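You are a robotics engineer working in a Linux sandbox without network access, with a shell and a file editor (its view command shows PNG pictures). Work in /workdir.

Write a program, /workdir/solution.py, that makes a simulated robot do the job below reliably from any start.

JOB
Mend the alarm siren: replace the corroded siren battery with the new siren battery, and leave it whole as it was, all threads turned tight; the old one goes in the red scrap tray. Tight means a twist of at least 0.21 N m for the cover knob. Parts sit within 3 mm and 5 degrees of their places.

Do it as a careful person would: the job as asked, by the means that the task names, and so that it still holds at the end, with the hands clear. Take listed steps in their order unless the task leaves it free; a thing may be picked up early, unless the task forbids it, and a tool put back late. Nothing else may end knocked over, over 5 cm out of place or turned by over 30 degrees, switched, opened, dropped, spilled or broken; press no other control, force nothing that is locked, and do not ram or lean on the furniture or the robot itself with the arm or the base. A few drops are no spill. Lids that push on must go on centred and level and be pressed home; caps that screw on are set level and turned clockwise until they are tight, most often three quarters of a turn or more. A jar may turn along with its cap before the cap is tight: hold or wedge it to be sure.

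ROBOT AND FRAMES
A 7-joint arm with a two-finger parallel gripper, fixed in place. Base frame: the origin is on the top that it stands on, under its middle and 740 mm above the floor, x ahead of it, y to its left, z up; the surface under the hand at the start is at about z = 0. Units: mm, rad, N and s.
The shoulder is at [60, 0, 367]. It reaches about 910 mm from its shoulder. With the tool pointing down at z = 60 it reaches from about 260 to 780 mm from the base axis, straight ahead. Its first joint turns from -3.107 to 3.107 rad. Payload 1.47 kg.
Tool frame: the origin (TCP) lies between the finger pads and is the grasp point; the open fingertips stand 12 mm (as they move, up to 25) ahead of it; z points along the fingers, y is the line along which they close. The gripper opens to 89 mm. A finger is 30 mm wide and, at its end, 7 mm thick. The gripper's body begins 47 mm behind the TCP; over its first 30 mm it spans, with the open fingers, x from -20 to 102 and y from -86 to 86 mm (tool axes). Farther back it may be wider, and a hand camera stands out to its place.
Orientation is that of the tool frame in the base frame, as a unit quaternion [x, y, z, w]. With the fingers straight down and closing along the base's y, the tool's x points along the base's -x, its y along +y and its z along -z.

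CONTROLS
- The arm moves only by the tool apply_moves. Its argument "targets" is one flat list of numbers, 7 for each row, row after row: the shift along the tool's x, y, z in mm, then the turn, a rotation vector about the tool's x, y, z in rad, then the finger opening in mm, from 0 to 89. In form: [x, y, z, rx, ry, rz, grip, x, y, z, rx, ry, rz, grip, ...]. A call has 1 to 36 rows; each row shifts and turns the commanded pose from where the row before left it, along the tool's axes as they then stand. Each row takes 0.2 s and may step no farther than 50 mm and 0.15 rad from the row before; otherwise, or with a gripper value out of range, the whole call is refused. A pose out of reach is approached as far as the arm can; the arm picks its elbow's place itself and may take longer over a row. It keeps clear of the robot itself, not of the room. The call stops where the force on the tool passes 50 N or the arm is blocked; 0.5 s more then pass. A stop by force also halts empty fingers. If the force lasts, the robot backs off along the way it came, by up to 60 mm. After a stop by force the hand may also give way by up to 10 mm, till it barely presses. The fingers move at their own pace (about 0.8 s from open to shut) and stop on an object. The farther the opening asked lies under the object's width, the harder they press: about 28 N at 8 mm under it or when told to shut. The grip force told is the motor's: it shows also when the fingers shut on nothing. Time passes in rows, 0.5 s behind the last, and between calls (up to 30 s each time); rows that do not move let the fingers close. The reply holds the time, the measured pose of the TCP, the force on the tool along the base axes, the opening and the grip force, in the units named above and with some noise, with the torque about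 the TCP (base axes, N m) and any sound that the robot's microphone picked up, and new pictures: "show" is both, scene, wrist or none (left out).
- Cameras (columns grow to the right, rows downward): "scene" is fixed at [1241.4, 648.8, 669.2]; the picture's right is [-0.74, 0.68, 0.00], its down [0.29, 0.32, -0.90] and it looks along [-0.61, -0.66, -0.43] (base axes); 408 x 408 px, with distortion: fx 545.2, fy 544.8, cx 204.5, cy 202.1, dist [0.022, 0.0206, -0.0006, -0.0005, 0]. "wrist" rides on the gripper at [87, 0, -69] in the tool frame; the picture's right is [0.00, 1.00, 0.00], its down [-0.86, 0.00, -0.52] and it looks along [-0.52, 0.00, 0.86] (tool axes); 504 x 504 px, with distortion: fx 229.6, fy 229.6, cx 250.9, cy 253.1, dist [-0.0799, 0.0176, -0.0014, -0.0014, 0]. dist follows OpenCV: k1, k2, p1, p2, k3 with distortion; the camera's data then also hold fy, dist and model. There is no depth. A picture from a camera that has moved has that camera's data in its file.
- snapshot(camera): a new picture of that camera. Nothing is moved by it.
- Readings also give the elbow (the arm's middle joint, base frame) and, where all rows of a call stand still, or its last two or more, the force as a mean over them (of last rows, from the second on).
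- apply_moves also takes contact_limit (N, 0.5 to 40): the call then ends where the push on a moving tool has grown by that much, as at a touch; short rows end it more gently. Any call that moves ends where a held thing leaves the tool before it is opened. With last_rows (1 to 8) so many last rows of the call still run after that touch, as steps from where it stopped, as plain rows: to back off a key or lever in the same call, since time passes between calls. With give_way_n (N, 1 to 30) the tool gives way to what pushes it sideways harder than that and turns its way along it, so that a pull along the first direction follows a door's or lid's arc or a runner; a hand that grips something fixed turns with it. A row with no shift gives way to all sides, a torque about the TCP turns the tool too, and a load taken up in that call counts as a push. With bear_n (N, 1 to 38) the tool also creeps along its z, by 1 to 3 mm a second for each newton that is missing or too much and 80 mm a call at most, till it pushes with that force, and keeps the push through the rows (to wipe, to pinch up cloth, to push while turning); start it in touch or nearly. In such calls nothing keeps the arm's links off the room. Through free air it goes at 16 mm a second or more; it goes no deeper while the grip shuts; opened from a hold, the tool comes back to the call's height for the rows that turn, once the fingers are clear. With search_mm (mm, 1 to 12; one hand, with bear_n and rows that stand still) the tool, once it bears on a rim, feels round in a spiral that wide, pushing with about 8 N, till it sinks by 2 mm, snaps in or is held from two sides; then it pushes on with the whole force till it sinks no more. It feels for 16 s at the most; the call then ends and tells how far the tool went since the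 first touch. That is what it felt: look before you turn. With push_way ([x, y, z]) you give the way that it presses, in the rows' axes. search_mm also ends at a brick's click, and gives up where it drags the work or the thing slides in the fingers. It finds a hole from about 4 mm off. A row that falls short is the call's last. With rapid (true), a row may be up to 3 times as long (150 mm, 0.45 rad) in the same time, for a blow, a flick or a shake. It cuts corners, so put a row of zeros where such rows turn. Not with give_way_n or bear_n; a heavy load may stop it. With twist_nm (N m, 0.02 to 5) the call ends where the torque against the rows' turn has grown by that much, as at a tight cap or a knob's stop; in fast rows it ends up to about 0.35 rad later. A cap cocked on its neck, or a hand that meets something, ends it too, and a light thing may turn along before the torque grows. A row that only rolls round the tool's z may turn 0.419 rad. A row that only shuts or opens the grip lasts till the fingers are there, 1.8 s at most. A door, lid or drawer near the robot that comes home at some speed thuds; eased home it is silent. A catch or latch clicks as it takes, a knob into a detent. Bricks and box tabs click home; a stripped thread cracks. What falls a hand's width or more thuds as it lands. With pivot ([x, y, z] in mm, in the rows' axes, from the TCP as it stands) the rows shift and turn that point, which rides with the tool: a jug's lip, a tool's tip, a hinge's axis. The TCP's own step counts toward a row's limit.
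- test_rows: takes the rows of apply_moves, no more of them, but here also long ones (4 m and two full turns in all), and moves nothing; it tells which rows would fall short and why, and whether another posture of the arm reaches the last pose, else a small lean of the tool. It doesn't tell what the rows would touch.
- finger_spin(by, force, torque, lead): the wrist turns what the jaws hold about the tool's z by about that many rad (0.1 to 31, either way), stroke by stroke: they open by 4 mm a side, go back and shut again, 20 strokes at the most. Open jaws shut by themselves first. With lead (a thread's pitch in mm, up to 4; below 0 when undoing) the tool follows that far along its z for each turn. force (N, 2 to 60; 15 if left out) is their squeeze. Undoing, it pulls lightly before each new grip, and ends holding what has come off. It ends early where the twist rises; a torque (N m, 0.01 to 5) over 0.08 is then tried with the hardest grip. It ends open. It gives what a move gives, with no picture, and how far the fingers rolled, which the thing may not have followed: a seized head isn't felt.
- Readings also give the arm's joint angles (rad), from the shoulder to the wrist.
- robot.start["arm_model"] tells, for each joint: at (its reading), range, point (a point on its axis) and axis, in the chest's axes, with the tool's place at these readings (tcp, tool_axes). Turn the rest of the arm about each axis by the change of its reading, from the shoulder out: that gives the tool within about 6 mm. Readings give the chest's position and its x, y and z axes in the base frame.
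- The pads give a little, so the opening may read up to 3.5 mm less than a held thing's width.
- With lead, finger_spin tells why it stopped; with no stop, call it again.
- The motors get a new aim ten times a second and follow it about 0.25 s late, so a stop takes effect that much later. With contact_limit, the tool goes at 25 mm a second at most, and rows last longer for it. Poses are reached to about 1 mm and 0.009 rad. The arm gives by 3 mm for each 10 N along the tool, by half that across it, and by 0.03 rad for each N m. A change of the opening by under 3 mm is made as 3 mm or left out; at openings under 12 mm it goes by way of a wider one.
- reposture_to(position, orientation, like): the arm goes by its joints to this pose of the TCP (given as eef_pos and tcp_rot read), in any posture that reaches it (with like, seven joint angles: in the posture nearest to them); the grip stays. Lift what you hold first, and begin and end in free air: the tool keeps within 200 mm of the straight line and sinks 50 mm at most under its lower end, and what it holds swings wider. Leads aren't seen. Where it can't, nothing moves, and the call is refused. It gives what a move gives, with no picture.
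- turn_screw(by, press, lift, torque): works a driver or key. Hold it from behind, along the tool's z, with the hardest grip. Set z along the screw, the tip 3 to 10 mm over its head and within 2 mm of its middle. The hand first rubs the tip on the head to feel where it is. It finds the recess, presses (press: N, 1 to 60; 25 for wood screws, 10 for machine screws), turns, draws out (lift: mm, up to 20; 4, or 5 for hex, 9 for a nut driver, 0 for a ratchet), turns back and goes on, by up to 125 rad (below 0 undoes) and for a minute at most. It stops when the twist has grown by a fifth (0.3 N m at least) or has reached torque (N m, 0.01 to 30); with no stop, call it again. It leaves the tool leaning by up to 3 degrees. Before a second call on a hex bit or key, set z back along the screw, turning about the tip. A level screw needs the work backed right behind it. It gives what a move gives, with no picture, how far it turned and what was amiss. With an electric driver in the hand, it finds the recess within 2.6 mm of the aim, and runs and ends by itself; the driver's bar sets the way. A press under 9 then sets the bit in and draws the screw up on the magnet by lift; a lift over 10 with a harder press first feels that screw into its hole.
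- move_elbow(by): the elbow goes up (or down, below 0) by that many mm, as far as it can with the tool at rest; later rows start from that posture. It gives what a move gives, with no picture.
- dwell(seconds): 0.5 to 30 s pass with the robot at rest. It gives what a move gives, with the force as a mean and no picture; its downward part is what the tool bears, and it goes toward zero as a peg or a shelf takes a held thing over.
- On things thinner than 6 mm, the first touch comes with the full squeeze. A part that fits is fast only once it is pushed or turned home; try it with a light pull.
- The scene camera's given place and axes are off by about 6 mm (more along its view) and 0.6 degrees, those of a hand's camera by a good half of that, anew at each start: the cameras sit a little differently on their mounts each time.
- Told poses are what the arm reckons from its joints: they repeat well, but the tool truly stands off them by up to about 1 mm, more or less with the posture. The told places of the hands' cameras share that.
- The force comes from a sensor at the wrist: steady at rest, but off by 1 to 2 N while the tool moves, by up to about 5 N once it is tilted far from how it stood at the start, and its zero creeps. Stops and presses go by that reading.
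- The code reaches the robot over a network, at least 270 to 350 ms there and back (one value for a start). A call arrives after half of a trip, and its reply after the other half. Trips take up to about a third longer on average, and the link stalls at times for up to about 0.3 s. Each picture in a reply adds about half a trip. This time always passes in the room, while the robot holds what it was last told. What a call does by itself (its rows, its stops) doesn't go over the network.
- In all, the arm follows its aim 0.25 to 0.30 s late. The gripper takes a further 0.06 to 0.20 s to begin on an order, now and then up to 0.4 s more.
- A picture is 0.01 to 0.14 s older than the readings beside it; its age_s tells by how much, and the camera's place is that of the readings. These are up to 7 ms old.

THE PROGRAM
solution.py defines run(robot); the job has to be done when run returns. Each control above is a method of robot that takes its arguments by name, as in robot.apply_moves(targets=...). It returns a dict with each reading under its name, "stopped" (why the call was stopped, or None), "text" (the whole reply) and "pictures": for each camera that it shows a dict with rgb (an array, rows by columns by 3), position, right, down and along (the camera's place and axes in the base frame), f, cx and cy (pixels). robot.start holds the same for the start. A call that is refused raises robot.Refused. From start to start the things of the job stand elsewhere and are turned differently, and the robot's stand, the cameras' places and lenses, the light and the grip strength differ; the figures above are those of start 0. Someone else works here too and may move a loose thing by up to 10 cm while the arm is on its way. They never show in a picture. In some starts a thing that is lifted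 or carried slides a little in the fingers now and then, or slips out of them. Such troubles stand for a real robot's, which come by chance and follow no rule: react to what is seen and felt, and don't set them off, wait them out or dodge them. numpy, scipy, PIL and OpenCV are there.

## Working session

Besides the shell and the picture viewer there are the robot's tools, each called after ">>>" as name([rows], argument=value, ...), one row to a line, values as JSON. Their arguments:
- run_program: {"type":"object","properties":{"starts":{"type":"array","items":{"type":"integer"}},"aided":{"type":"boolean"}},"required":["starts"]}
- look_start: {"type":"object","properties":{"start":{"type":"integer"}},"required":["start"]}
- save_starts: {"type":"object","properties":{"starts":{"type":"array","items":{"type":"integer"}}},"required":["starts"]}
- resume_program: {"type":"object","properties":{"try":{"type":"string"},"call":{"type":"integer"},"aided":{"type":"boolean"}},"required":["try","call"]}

Start 0 reads:
time_s: 0.0
eef_pos: [433.1, -163.4, 363.4]
tcp_rot: [0.0, 1.0, 0.0, 0.0]
force: [0.0, -0.1, 0.0]
torque: [0.02, 0.0, 0.0]
gripper_width: 88.8
finger_force: 0.0
joint angles: [-0.937, -0.262, 0.476, 2.176, 0.127, 1.201, 2.62]
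elbow: [60.9, 39.1, 661.9]
chest position: [-0.1, 0.1, 366.9]
chest axes: [[1.0, -0.0002, 0.0], [0.0002, 1.0, 0.0], [0.0, 0.0, 1.0]]
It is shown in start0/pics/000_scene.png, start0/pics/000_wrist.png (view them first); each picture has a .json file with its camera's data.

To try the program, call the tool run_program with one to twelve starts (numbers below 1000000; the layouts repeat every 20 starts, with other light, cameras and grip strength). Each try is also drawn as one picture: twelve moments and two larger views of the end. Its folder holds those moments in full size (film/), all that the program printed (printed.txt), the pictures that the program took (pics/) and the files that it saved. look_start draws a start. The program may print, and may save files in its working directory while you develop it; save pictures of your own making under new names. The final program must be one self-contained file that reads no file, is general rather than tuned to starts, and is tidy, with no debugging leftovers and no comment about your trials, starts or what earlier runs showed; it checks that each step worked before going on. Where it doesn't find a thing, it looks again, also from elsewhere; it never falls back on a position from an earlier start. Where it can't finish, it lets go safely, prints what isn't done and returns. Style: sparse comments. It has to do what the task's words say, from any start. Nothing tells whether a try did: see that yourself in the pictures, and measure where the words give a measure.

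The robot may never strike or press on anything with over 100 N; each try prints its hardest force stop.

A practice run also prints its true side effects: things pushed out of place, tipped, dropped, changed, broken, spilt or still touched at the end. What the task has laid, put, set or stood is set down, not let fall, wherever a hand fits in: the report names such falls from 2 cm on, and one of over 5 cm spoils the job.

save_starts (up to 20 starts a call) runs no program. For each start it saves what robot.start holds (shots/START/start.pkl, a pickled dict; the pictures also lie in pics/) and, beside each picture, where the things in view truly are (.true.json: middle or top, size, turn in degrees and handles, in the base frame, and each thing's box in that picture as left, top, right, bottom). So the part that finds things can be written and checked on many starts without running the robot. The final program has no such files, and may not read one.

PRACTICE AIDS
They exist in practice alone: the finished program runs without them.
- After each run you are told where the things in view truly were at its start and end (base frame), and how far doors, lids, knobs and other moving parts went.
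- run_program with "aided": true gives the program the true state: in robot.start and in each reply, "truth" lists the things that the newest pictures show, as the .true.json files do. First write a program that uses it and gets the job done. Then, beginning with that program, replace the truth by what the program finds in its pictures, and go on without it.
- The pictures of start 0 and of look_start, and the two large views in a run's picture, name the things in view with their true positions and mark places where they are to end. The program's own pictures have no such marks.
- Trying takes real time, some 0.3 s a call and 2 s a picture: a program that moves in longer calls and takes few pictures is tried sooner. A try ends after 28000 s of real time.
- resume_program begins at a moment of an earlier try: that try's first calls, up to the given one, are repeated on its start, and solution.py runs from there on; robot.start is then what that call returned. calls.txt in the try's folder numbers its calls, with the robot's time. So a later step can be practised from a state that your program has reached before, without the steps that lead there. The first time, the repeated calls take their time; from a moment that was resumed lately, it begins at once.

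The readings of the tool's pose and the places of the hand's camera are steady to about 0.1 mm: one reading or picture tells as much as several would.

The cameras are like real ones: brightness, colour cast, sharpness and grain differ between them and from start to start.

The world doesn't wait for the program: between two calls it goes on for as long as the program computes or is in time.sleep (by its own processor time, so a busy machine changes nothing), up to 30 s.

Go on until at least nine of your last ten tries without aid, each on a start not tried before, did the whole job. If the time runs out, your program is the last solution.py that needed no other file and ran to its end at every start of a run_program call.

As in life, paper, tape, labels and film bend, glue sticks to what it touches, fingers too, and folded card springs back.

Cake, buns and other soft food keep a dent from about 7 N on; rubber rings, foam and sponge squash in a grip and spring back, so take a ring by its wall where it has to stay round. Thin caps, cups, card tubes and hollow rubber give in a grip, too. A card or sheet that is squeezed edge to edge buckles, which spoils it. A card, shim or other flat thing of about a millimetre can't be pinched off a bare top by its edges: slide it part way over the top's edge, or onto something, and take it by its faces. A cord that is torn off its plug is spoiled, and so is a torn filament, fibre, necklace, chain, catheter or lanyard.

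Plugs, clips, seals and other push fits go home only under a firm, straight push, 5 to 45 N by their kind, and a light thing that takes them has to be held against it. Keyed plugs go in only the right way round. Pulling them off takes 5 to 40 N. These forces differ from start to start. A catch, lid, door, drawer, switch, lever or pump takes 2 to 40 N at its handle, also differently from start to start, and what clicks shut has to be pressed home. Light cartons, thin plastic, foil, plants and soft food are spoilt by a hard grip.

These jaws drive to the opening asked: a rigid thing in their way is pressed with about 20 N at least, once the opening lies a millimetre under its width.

```bash
cd /workdir; ls -laR . | head -50; cat start0/pics/*.json; nproc; free -g; python3 -V
```

```text
.:
total 16
drwxr-xr-x  4 agent agent 4096 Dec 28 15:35 .
drwxr-xr-x 22 root  root  4096 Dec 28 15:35 ..
drwxr-xr-x  2 agent agent 4096 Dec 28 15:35 pics
drwxr-xr-x  3 agent agent 4096 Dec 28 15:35 start0

./pics:
total 8
drwxr-xr-x 2 agent agent 4096 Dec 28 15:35 .
drwxr-xr-x 4 agent agent 4096 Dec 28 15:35 ..

./start0:
total 12
drwxr-xr-x 3 agent agent 4096 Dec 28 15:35 .
drwxr-xr-x 4 agent agent 4096 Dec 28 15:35 ..
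drwxr-xr-x 2 agent agent 4096 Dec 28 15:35 pics

./start0/pics:
total 628
drwxr-xr-x 2 agent agent   4096 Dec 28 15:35 .
drwxr-xr-x 3 agent agent   4096 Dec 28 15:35 ..
-rw-r--r-- 1 agent agent    271 Jan  1  1970 000_scene.json
-rw-r--r-- 1 agent agent 263635 Jan  1  1970 000_scene.png
-rw-r--r-- 1 agent agent    274 Jan  1  1970 000_wrist.json
-rw-r--r-- 1 agent agent 359701 Jan  1  1970 000_wrist.png
{"position": [1241.4, 648.8, 669.2], "right": [-0.7357, 0.6773, 0.0], "down": [0.29, 0.315, -0.9037], "along": [-0.6121, -0.6649, -0.4281], "f": 545.2, "cx": 204.5, "cy": 202.1, "fy": 544.8, "dist": [0.022, 0.0206, -0.0006, -0.0005, 0], "model": "radial", "age_s": 0.022}{"position": [346.5, -163.9, 432.3], "right": [0.0018, 1.0, -0.0004], "down": [0.8552, -0.0014, 0.5183], "along": [0.5183, -0.0012, -0.8552], "f": 229.6, "cx": 250.9, "cy": 253.1, "fy": 229.6, "dist": [-0.0799, 0.0176, -0.0014, -0.0014, 0], "model": "radial", "age_s": 0.02}2
               total        used        free      shared  buff/cache   available
Mem:               3           0           3           0           0           3
Swap:              0           0           0
Python 3.13.15
```

View /workdir/start0/pics/000_scene.png

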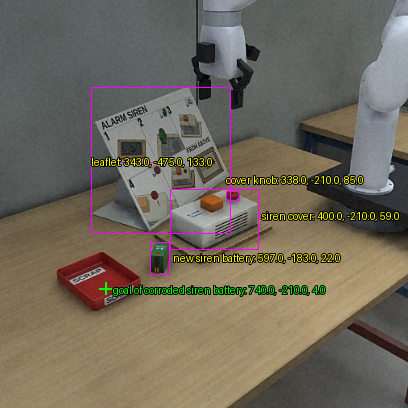

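View /workdir/start0/pics/000_wrist.png

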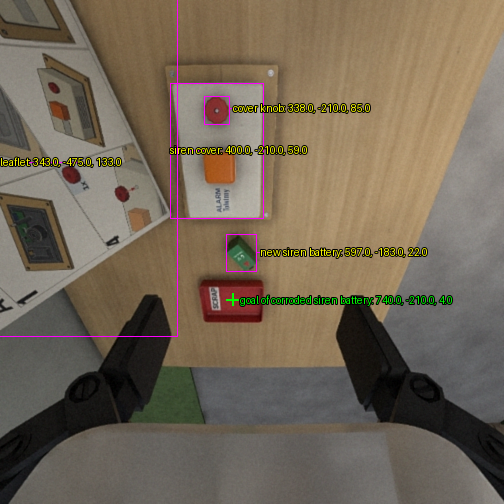

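>>> save_starts(starts=[0,1,2,3,4,5,6,7,8,9,10,11,12,13,14,15,16,17,18,19])

```text
shots/0: start.pkl, pics/000_scene.true.json, pics/000_wrist.true.json
shots/1: start.pkl, pics/000_scene.true.json, pics/000_wrist.true.json
shots/2: start.pkl, pics/000_scene.true.json, pics/000_wrist.true.json
shots/3: start.pkl, pics/000_scene.true.json, pics/000_wrist.true.json
shots/4: start.pkl, pics/000_scene.true.json, pics/000_wrist.true.json
shots/5: start.pkl, pics/000_scene.true.json, pics/000_wrist.true.json
shots/6: start.pkl, pics/000_scene.true.json, pics/000_wrist.true.json
shots/7: start.pkl, pics/000_scene.true.json, pics/000_wrist.true.json
shots/8: start.pkl, pics/000_scene.true.json, pics/000_wrist.true.json
shots/9: start.pkl, pics/000_scene.true.json, pics/000_wrist.true.json
shots/10: start.pkl, pics/000_scene.true.json, pics/000_wrist.true.json
shots/11: start.pkl, pics/000_scene.true.json, pics/000_wrist.true.json
shots/12: start.pkl, pics/000_scene.true.json, pics/000_wrist.true.json
shots/13: start.pkl, pics/000_scene.true.json, pics/000_wrist.true.json
shots/14: start.pkl, pics/000_scene.true.json, pics/000_wrist.true.json
shots/15: start.pkl, pics/000_scene.true.json, pics/000_wrist.true.json
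shots/16: start.pkl, pics/000_scene.true.json, pics/000_wrist.true.json
shots/17: start.pkl, pics/000_scene.true.json, pics/000_wrist.true.json
shots/18: start.pkl, pics/000_scene.true.json, pics/000_wrist.true.json
shots/19: start.pkl, pics/000_scene.true.json, pics/000_wrist.true.json
```

>>> look_start(start=1)

```text
time_s: 0.0
eef_pos: [333.5, -214.8, 321.4]
tcp_rot: [0.0, 1.0, 0.0, 0.0]
force: [-0.1, 0.2, 0.1]
torque: [-0.03, -0.02, 0.0]
gripper_width: 88.8
finger_force: 0.2
joint angles: [-0.89, -0.417, 0.201, 2.456, 0.093, 1.098, 2.396]
elbow: [22.8, 62.0, 655.8]
chest position: [0.0, -0.1, 367.0]
chest axes: [[1.0, 0.0, 0.0], [0.0, 1.0, 0.0], [0.0, 0.0, 1.0]]
pictures: runs/002_start1/pics/000_scene.png, runs/002_start1/pics/000_wrist.png
```

```bash
cd /workdir; ls -R shots/0 runs; cat shots/0/pics/*.true.json; python3 -c "
import pickle
d=pickle.load(open('shots/0/start.pkl','rb'))
for k,v in d.items():
    if k=='pictures':
        for c,p in v.items(): print(c,{a:(b if a!='rgb' else b.shape) for a,b in p.items()})
    else: print(k,repr(v))
"
```

```text
runs:
002_start1

runs/002_start1:
pics

runs/002_start1/pics:
000_scene.json
000_scene.png
000_wrist.json
000_wrist.png

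shots/0:
pics
start.pkl

shots/0/pics:
000_scene.json
000_scene.png
000_scene.true.json
000_wrist.json
000_wrist.png
000_wrist.true.json
{"time_s": 0.0, "things": [{"name": "new siren battery", "centre": [597.0, -183.0, 22.0], "size": [30.0, 62.0, 44.0], "yaw": -51.0, "tilt": 0, "foot_top_z": [0.0, 44.0], "box": [150, 242, 169, 274]}, {"name": "siren cover", "centre": [400.0, -210.0, 59.0], "size": [190.0, 120.0, 86.0], "yaw": 180.0, "tilt": 0, "foot_top_z": [16.0, 102.0], "box": [170, 189, 258, 249]}, {"name": "cover knob", "centre": [338.0, -210.0, 85.0], "size": [32.0, 32.0, 18.0], "yaw": 180.0, "tilt": 0, "foot_top_z": [76.0, 93.0], "box": [226, 191, 239, 200]}, {"name": "scrap", "top": [740.0, -210.0, 4.0], "size": [114.0, 144.0], "yaw": 180.0}, {"name": "leaflet", "centre": [343.0, -475.0, 133.0], "size": [420.0, 193.0, 265.0], "yaw": -164.0, "tilt": 0, "foot_top_z": [0.0, 265.0], "box": [91, 87, 230, 233]}]}{"time_s": 0.0, "things": [{"name": "new siren battery", "centre": [597.0, -183.0, 22.0], "size": [30.0, 62.0, 44.0], "yaw": -51.0, "tilt": 0, "foot_top_z": [0.0, 44.0], "box": [226, 234, 256, 271]}, {"name": "siren cover", "centre": [400.0, -210.0, 59.0], "size": [190.0, 120.0, 86.0], "yaw": 180.0, "tilt": 0, "foot_top_z": [16.0, 102.0], "box": [170, 83, 263, 218]}, {"name": "cover knob", "centre": [338.0, -210.0, 85.0], "size": [32.0, 32.0, 18.0], "yaw": 180.0, "tilt": 0, "foot_top_z": [76.0, 93.0], "box": [204, 96, 229, 124]}, {"name": "scrap", "top": [740.0, -210.0, 4.0], "size": [114.0, 144.0], "yaw": 180.0}, {"name": "leaflet", "centre": [343.0, -475.0, 133.0], "size": [420.0, 193.0, 265.0], "yaw": -164.0, "tilt": 0, "foot_top_z": [0.0, 265.0], "box": [-11, -9, 177, 336]}]}stopped None
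text 'time_s: 0.0\neef_pos: [433.1, -163.4, 363.4]\ntcp_rot: [0.0, 1.0, 0.0, 0.0]\nforce: [0.0, -0.1, 0.0]\ntorque: [0.02, 0.0, 0.0]\ngripper_width: 88.8\nfinger_force: 0.0\njoint angles: [-0.937, -0.262, 0.476, 2.176, 0.127, 1.201, 2.62]\nelbow: [60.9, 39.1, 661.9]\nchest position: [-0.1, 0.1, 366.9]\nchest axes: [[1.0, -0.0002, 0.0], [0.0002, 1.0, 0.0], [0.0, 0.0, 1.0]]'
time_s 0.0
eef_pos [433.1, -163.4, 363.4]
tcp_rot [0.0, 1.0, 0.0, 0.0]
force [0.0, -0.1, 0.0]
torque [0.02, 0.0, 0.0]
gripper_width 88.8
finger_force 0.0
joint angles [-0.937, -0.262, 0.476, 2.176, 0.127, 1.201, 2.62]
elbow [60.9, 39.1, 661.9]
chest position [-0.1, 0.1, 366.9]
chest axes [[1.0, -0.0002, 0.0], [0.0002, 1.0, 0.0], [0.0, 0.0, 1.0]]
scene {'position': array([1241.4,  648.8,  669.2]), 'right': array([-0.7357,  0.6773,  0.    ]), 'down': array([ 0.29  ,  0.315 , -0.9037]), 'along': array([-0.6121, -0.6649, -0.4281]), 'f': 545.2, 'cx': 204.5, 'cy': 202.1, 'fy': 544.8, 'dist': array([ 0.022 ,  0.0206, -0.0006, -0.0005,  0.    ]), 'model': 'radial', 'age_s': 0.022, 'rgb': (408, 408, 3)}
wrist {'position': array([ 346.5, -163.9,  432.3]), 'right': array([ 1.8e-03,  1.0e+00, -4.0e-04]), 'down': array([ 0.8552, -0.0014,  0.5183]), 'along': array([ 0.5183, -0.0012, -0.8552]), 'f': 229.6, 'cx': 250.9, 'cy': 253.1, 'fy': 229.6, 'dist': array([-0.0799,  0.0176, -0.0014, -0.0014,  0.    ]), 'model': 'radial', 'age_s': 0.02, 'rgb': (504, 504, 3)}
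arm_model {'at': [-0.93689, -0.2618, 0.47595, 2.17712, 0.12723, 1.20026, 2.62044], 'range': [[-3.05433, 3.05433], [-2.02458, 2.05949], [-3.05433, 3.05433], [-0.05236, 3.15905], [-3.05433, 3.05433], [-1.65806, 3.10669], [-3.05433, 3.05433]], 'point': [[60.0, 0.0, 0.0], [60.0, 0.0, 0.0], [15.1, 61.1, 283.0], [61.2, 39.0, 295.1], [367.1, -125.3, 243.0], [367.1, -125.3, 243.0], [433.1, -163.2, 146.1]], 'axis': [[0.0, 0.0, 1.0], [0.8057, 0.5923, 0.0], [-0.1533, 0.2086, 0.9659], [0.454, 0.8831, -0.1186], [0.8086, -0.4643, -0.3614], [0.4979, 0.8673, -0.0002], [0.0006, -0.0006, -1.0]], 'slides': [False, False, False, False, False, False, False], 'tcp': [433.2, -163.2, -3.7], 'tool_axes': [[-1.0, 0.0, -0.0006], [0.0, 1.0, -0.0006], [0.0006, -0.0006, -1.0]]}
```

View /workdir/runs/002_start1/pics/000_scene.png

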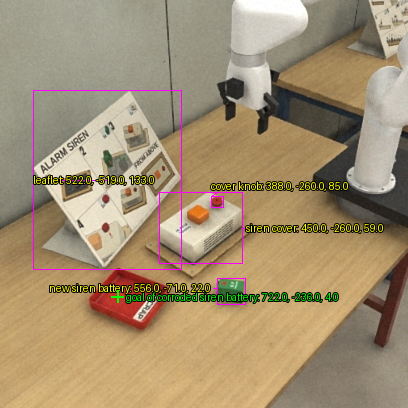

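View /workdir/runs/002_start1/pics/000_wrist.png

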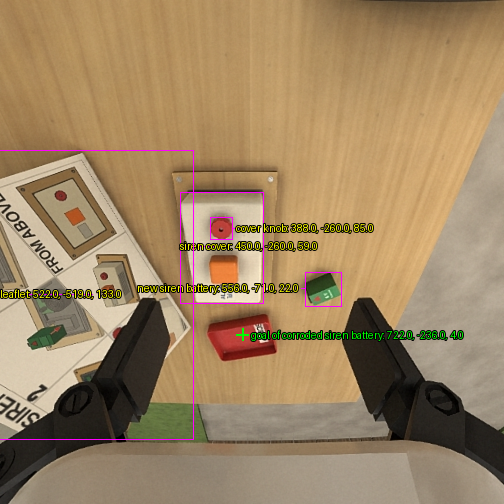

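```bash
cd /workdir; cat > ov.py <<'E'
import pickle,json,numpy as np
from PIL import Image
for cam in ('scene','wrist'):
  for part in range(2):
    ims=[]
    for s in range(part*10,part*10+10):
        d=pickle.load(open(f'shots/{s}/start.pkl','rb'))
        ims.append(d['pictures'][cam]['rgb'])
    ims+= [np.zeros_like(ims[0])]*2
    rows=[np.hstack(ims[i*4:i*4+4]) for i in range(3)]
    Image.fromarray(np.vstack(rows)).save(f'pics/ov_{cam}{part}.png')
for s in range(20):
    d=pickle.load(open(f'shots/{s}/start.pkl','rb'))
    T={}
    for cam in ('scene','wrist'):
        for t in json.load(open(f'shots/{s}/pics/000_{cam}.true.json'))['things']: T[t['name']]=t
    print(s,d['eef_pos'],d['tcp_rot'],d['pictures']['scene']['position'], d['pictures']['wrist']['f'], d['pictures']['wrist']['rgb'].shape)
    for n,t in T.items(): print('    ',n,t.get('centre',t.get('top')),t['size'],t['yaw'])
E
python3 ov.py
```

```text
0 [433.1, -163.4, 363.4] [0.0, 1.0, 0.0, 0.0] [1241.4  648.8  669.2] 229.6 (504, 504, 3)
     new siren battery [597.0, -183.0, 22.0] [30.0, 62.0, 44.0] -51.0
     siren cover [400.0, -210.0, 59.0] [190.0, 120.0, 86.0] 180.0
     cover knob [338.0, -210.0, 85.0] [32.0, 32.0, 18.0] 180.0
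     scrap [740.0, -210.0, 4.0] [114.0, 144.0] 180.0
     leaflet [343.0, -475.0, 133.0] [420.0, 193.0, 265.0] -164.0
1 [333.5, -214.8, 321.4] [0.0, 1.0, 0.0, 0.0] [1231.7  481.6  969. ] 229.6 (504, 504, 3)
     new siren battery [556.0, -71.0, 22.0] [30.0, 62.0, 44.0] -150.0
     siren cover [450.0, -260.0, 59.0] [190.0, 120.0, 86.0] 180.0
     cover knob [388.0, -260.0, 85.0] [32.0, 32.0, 18.0] -180.0
     scrap [722.0, -236.0, 4.0] [114.0, 144.0] 15.0
     leaflet [522.0, -519.0, 133.0] [420.0, 193.0, 265.0] -163.0
2 [422.0, -301.8, 342.0] [0.0, 1.0, 0.0, 0.0] [903.1 162.8 676.7] 229.6 (504, 504, 3)
     new siren battery [555.0, -166.0, 22.0] [30.0, 62.0, 44.0] -170.0
     siren cover [250.0, -310.0, 59.0] [190.0, 120.0, 86.0] 180.0
     cover knob [188.0, -310.0, 85.0] [32.0, 32.0, 18.0] 180.0
     scrap [481.0, -325.0, 4.0] [114.0, 144.0] 67.0
     red scrap tray [481.0, -325.0, 15.0] [120.0, 150.0, 30.0] 67.0
     leaflet [361.0, -628.0, 133.0] [420.0, 193.0, 265.0] 179.0
3 [177.9, 484.7, 280.1] [0.001, 1.0, 0.0, 0.0] [  31.1 1078.1  743.3] 229.6 (504, 504, 3)
     new siren battery [186.0, 508.0, 22.0] [30.0, 62.0, 44.0] 137.0
     siren cover [310.0, 350.0, 59.0] [190.0, 120.0, 86.0] -90.0
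     cover knob [310.0, 288.0, 85.0] [32.0, 32.0, 18.0] -90.0
     scrap [257.0, 648.0, 4.0] [114.0, 144.0] 60.0
     red scrap tray [257.0, 648.0, 15.0] [120.0, 150.0, 30.0] 60.0
4 [363.5, -282.0, 338.0] [0.0, 1.0, -0.001, -0.001] [930.9 206.8 700.6] 229.6 (504, 504, 3)
     new siren battery [466.0, -180.0, 22.0] [30.0, 62.0, 44.0] 98.0
     siren cover [250.0, -210.0, 59.0] [190.0, 120.0, 86.0] 180.0
     cover knob [188.0, -210.0, 85.0] [32.0, 32.0, 18.0] 180.0
     scrap [590.0, -210.0, 4.0] [114.0, 144.0] 180.0
     leaflet [212.0, -459.0, 133.0] [420.0, 193.0, 265.0] -175.0
     red scrap tray [590.0, -210.0, 15.0] [120.0, 150.0, 30.0] 180.0
5 [408.2, 182.1, 301.2] [-0.002, 1.0, -0.001, 0.0] [1034.7 1461.7 1166.9] 229.6 (504, 504, 3)
     new siren battery [433.0, 404.0, 22.0] [30.0, 62.0, 44.0] -164.0
     siren cover [396.0, 170.0, 59.0] [190.0, 120.0, 86.0] -135.0
     cover knob [352.0, 126.0, 85.0] [32.0, 32.0, 18.0] -135.0
     scrap [636.0, 410.0, 4.0] [114.0, 144.0] -135.0
     leaflet [615.0, -45.0, 133.0] [420.0, 193.0, 265.0] -139.0
     red scrap tray [636.0, 410.0, 15.0] [120.0, 150.0, 30.0] -135.0
6 [459.0, 63.0, 344.2] [0.0, 1.0, 0.0, 0.001] [1273.9  144.5 1117.7] 229.6 (504, 504, 3)
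     new siren battery [665.0, -357.0, 22.0] [30.0, 62.0, 44.0] 137.0
     siren cover [450.0, -310.0, 59.0] [190.0, 120.0, 86.0] 180.0
     cover knob [388.0, -310.0, 85.0] [32.0, 32.0, 18.0] 180.0
     scrap [790.0, -310.0, 4.0] [114.0, 144.0] 180.0
7 [169.9, -312.9, 329.2] [-0.001, 1.0, 0.001, 0.0] [1279.8  363.   902.4] 229.6 (504, 504, 3)
     new siren battery [679.0, -276.0, 22.0] [30.0, 62.0, 44.0] -118.0
     siren cover [450.0, -260.0, 59.0] [190.0, 120.0, 86.0] 180.0
     cover knob [388.0, -260.0, 85.0] [32.0, 32.0, 18.0] 180.0
     scrap [682.0, -107.0, 4.0] [114.0, 144.0] -22.0
     leaflet [490.0, -513.0, 133.0] [420.0, 193.0, 265.0] 169.0
8 [453.7, -92.7, 278.7] [-0.001, 1.0, 0.0, 0.0] [1326.3  407.3  754.6] 229.6 (504, 504, 3)
     new siren battery [624.0, -281.0, 22.0] [30.0, 62.0, 44.0] 18.0
     siren cover [450.0, -310.0, 59.0] [190.0, 120.0, 86.0] 180.0
     cover knob [388.0, -310.0, 85.0] [32.0, 32.0, 18.0] 180.0
     scrap [790.0, -310.0, 4.0] [114.0, 144.0] 180.0
9 [446.0, 43.6, 358.5] [0.002, 1.0, -0.001, 0.001] [975.6  94.2 800.6] 229.6 (504, 504, 3)
     new siren battery [544.0, -295.0, 22.0] [30.0, 62.0, 44.0] -112.0
     siren cover [350.0, -310.0, 59.0] [190.0, 120.0, 86.0] 180.0
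     cover knob [288.0, -310.0, 85.0] [32.0, 32.0, 18.0] 180.0
     scrap [690.0, -310.0, 4.0] [114.0, 144.0] 180.0
10 [424.1, -185.1, 330.7] [-0.002, 1.0, 0.0, -0.001] [ 608.3  911.9 1184.4] 229.6 (504, 504, 3)
     new siren battery [491.0, 319.0, 22.0] [30.0, 62.0, 44.0] -177.0
     siren cover [537.0, 99.0, 59.0] [190.0, 120.0, 86.0] -135.0
     cover knob [494.0, 55.0, 85.0] [32.0, 32.0, 18.0] -135.0
     scrap [684.0, 320.0, 4.0] [114.0, 144.0] 51.0
     leaflet [731.0, -47.0, 133.0] [420.0, 193.0, 265.0] -130.0
11 [69.7, -396.6, 323.1] [0.002, 1.0, -0.001, 0.0] [796.6 202.6 768.8] 229.6 (504, 504, 3)
     new siren battery [571.0, -328.0, 22.0] [30.0, 62.0, 44.0] 130.0
     siren cover [350.0, -310.0, 59.0] [190.0, 120.0, 86.0] 180.0
     cover knob [288.0, -310.0, 85.0] [32.0, 32.0, 18.0] 180.0
     scrap [690.0, -310.0, 4.0] [114.0, 144.0] 180.0
     leaflet [277.0, -588.0, 133.0] [420.0, 193.0, 265.0] -171.0
12 [333.7, -252.1, 338.4] [0.0, 1.0, 0.0, 0.0] [1371.8  102.6 1005.6] 229.6 (504, 504, 3)
     new siren battery [536.0, -34.0, 22.0] [30.0, 62.0, 44.0] -80.0
     siren cover [400.0, -210.0, 59.0] [190.0, 120.0, 86.0] 180.0
     cover knob [338.0, -210.0, 85.0] [32.0, 32.0, 18.0] 180.0
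     scrap [740.0, -210.0, 4.0] [114.0, 144.0] 180.0
     leaflet [345.0, -433.0, 133.0] [420.0, 193.0, 265.0] 166.0
13 [315.5, -273.1, 316.4] [-0.001, 1.0, 0.0, 0.0] [968.  254.  688.6] 229.6 (504, 504, 3)
     new siren battery [449.0, -136.0, 22.0] [30.0, 62.0, 44.0] -177.0
     siren cover [300.0, -310.0, 59.0] [190.0, 120.0, 86.0] 180.0
     cover knob [238.0, -310.0, 85.0] [32.0, 32.0, 18.0] 180.0
     scrap [640.0, -310.0, 4.0] [114.0, 144.0] 180.0
     leaflet [190.0, -568.0, 133.0] [420.0, 193.0, 265.0] 172.0
     red scrap tray [640.0, -310.0, 15.0] [120.0, 150.0, 30.0] 180.0
14 [123.1, -510.7, 316.8] [0.0, 1.0, 0.0, 0.0] [-300.7 -197.   673.7] 229.6 (504, 504, 3)
     new siren battery [501.0, -356.0, 22.0] [30.0, 62.0, 44.0] -110.0
     siren cover [300.0, -310.0, 59.0] [190.0, 120.0, 86.0] 180.0
     cover knob [238.0, -310.0, 85.0] [32.0, 32.0, 18.0] 180.0
     scrap [640.0, -310.0, 4.0] [114.0, 144.0] 180.0
     leaflet [265.0, -609.0, 133.0] [420.0, 193.0, 265.0] -172.0
15 [445.0, 125.7, 285.5] [0.0, 1.0, -0.001, 0.001] [1090.7  152.2  637.1] 229.6 (504, 504, 3)
     new siren battery [541.0, -76.0, 22.0] [30.0, 62.0, 44.0] 137.0
     siren cover [300.0, -210.0, 59.0] [190.0, 120.0, 86.0] 180.0
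     cover knob [238.0, -210.0, 85.0] [32.0, 32.0, 18.0] 180.0
     scrap [640.0, -210.0, 4.0] [114.0, 144.0] 180.0
16 [448.4, -115.5, 343.4] [0.0, 1.0, 0.0, 0.0] [1034.2  242.1  681.1] 229.6 (504, 504, 3)
     new siren battery [605.0, -218.0, 22.0] [30.0, 62.0, 44.0] -109.0
     siren cover [400.0, -210.0, 59.0] [190.0, 120.0, 86.0] 180.0
     cover knob [338.0, -210.0, 85.0] [32.0, 32.0, 18.0] 180.0
     scrap [740.0, -210.0, 4.0] [114.0, 144.0] 180.0
     leaflet [446.0, -453.0, 133.0] [420.0, 193.0, 265.0] -165.0
17 [306.3, -224.0, 314.1] [0.0, 1.0, 0.001, -0.001] [1010.8  478.  1026.9] 229.6 (504, 504, 3)
     new siren battery [524.0, -197.0, 22.0] [30.0, 62.0, 44.0] -1.0
     siren cover [350.0, -260.0, 59.0] [190.0, 120.0, 86.0] 180.0
     cover knob [288.0, -260.0, 85.0] [32.0, 32.0, 18.0] 180.0
     scrap [690.0, -260.0, 4.0] [114.0, 144.0] 180.0
     leaflet [336.0, -527.0, 133.0] [420.0, 193.0, 265.0] -165.0
18 [302.3, -383.9, 355.4] [0.0, 1.0, 0.0, 0.0] [1022.8   69.6  746.2] 229.6 (504, 504, 3)
     new siren battery [530.0, -215.0, 22.0] [30.0, 62.0, 44.0] 121.0
     siren cover [350.0, -310.0, 59.0] [190.0, 120.0, 86.0] 180.0
     cover knob [288.0, -310.0, 85.0] [32.0, 32.0, 18.0] 180.0
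     scrap [643.0, -286.0, 4.0] [114.0, 144.0] -178.0
     leaflet [328.0, -609.0, 133.0] [420.0, 193.0, 265.0] -174.0
19 [301.4, -343.0, 328.4] [0.0, 1.0, 0.0, 0.0] [1347.6  244.7  779.6] 229.6 (504, 504, 3)
     new siren battery [541.0, -334.0, 22.0] [30.0, 62.0, 44.0] -159.0
     siren cover [350.0, -310.0, 59.0] [190.0, 120.0, 86.0] 180.0
     cover knob [288.0, -310.0, 85.0] [32.0, 32.0, 18.0] 180.0
     scrap [690.0, -310.0, 4.0] [114.0, 144.0] 180.0
     leaflet [332.0, -587.0, 133.0] [420.0, 193.0, 265.0] 178.0
```

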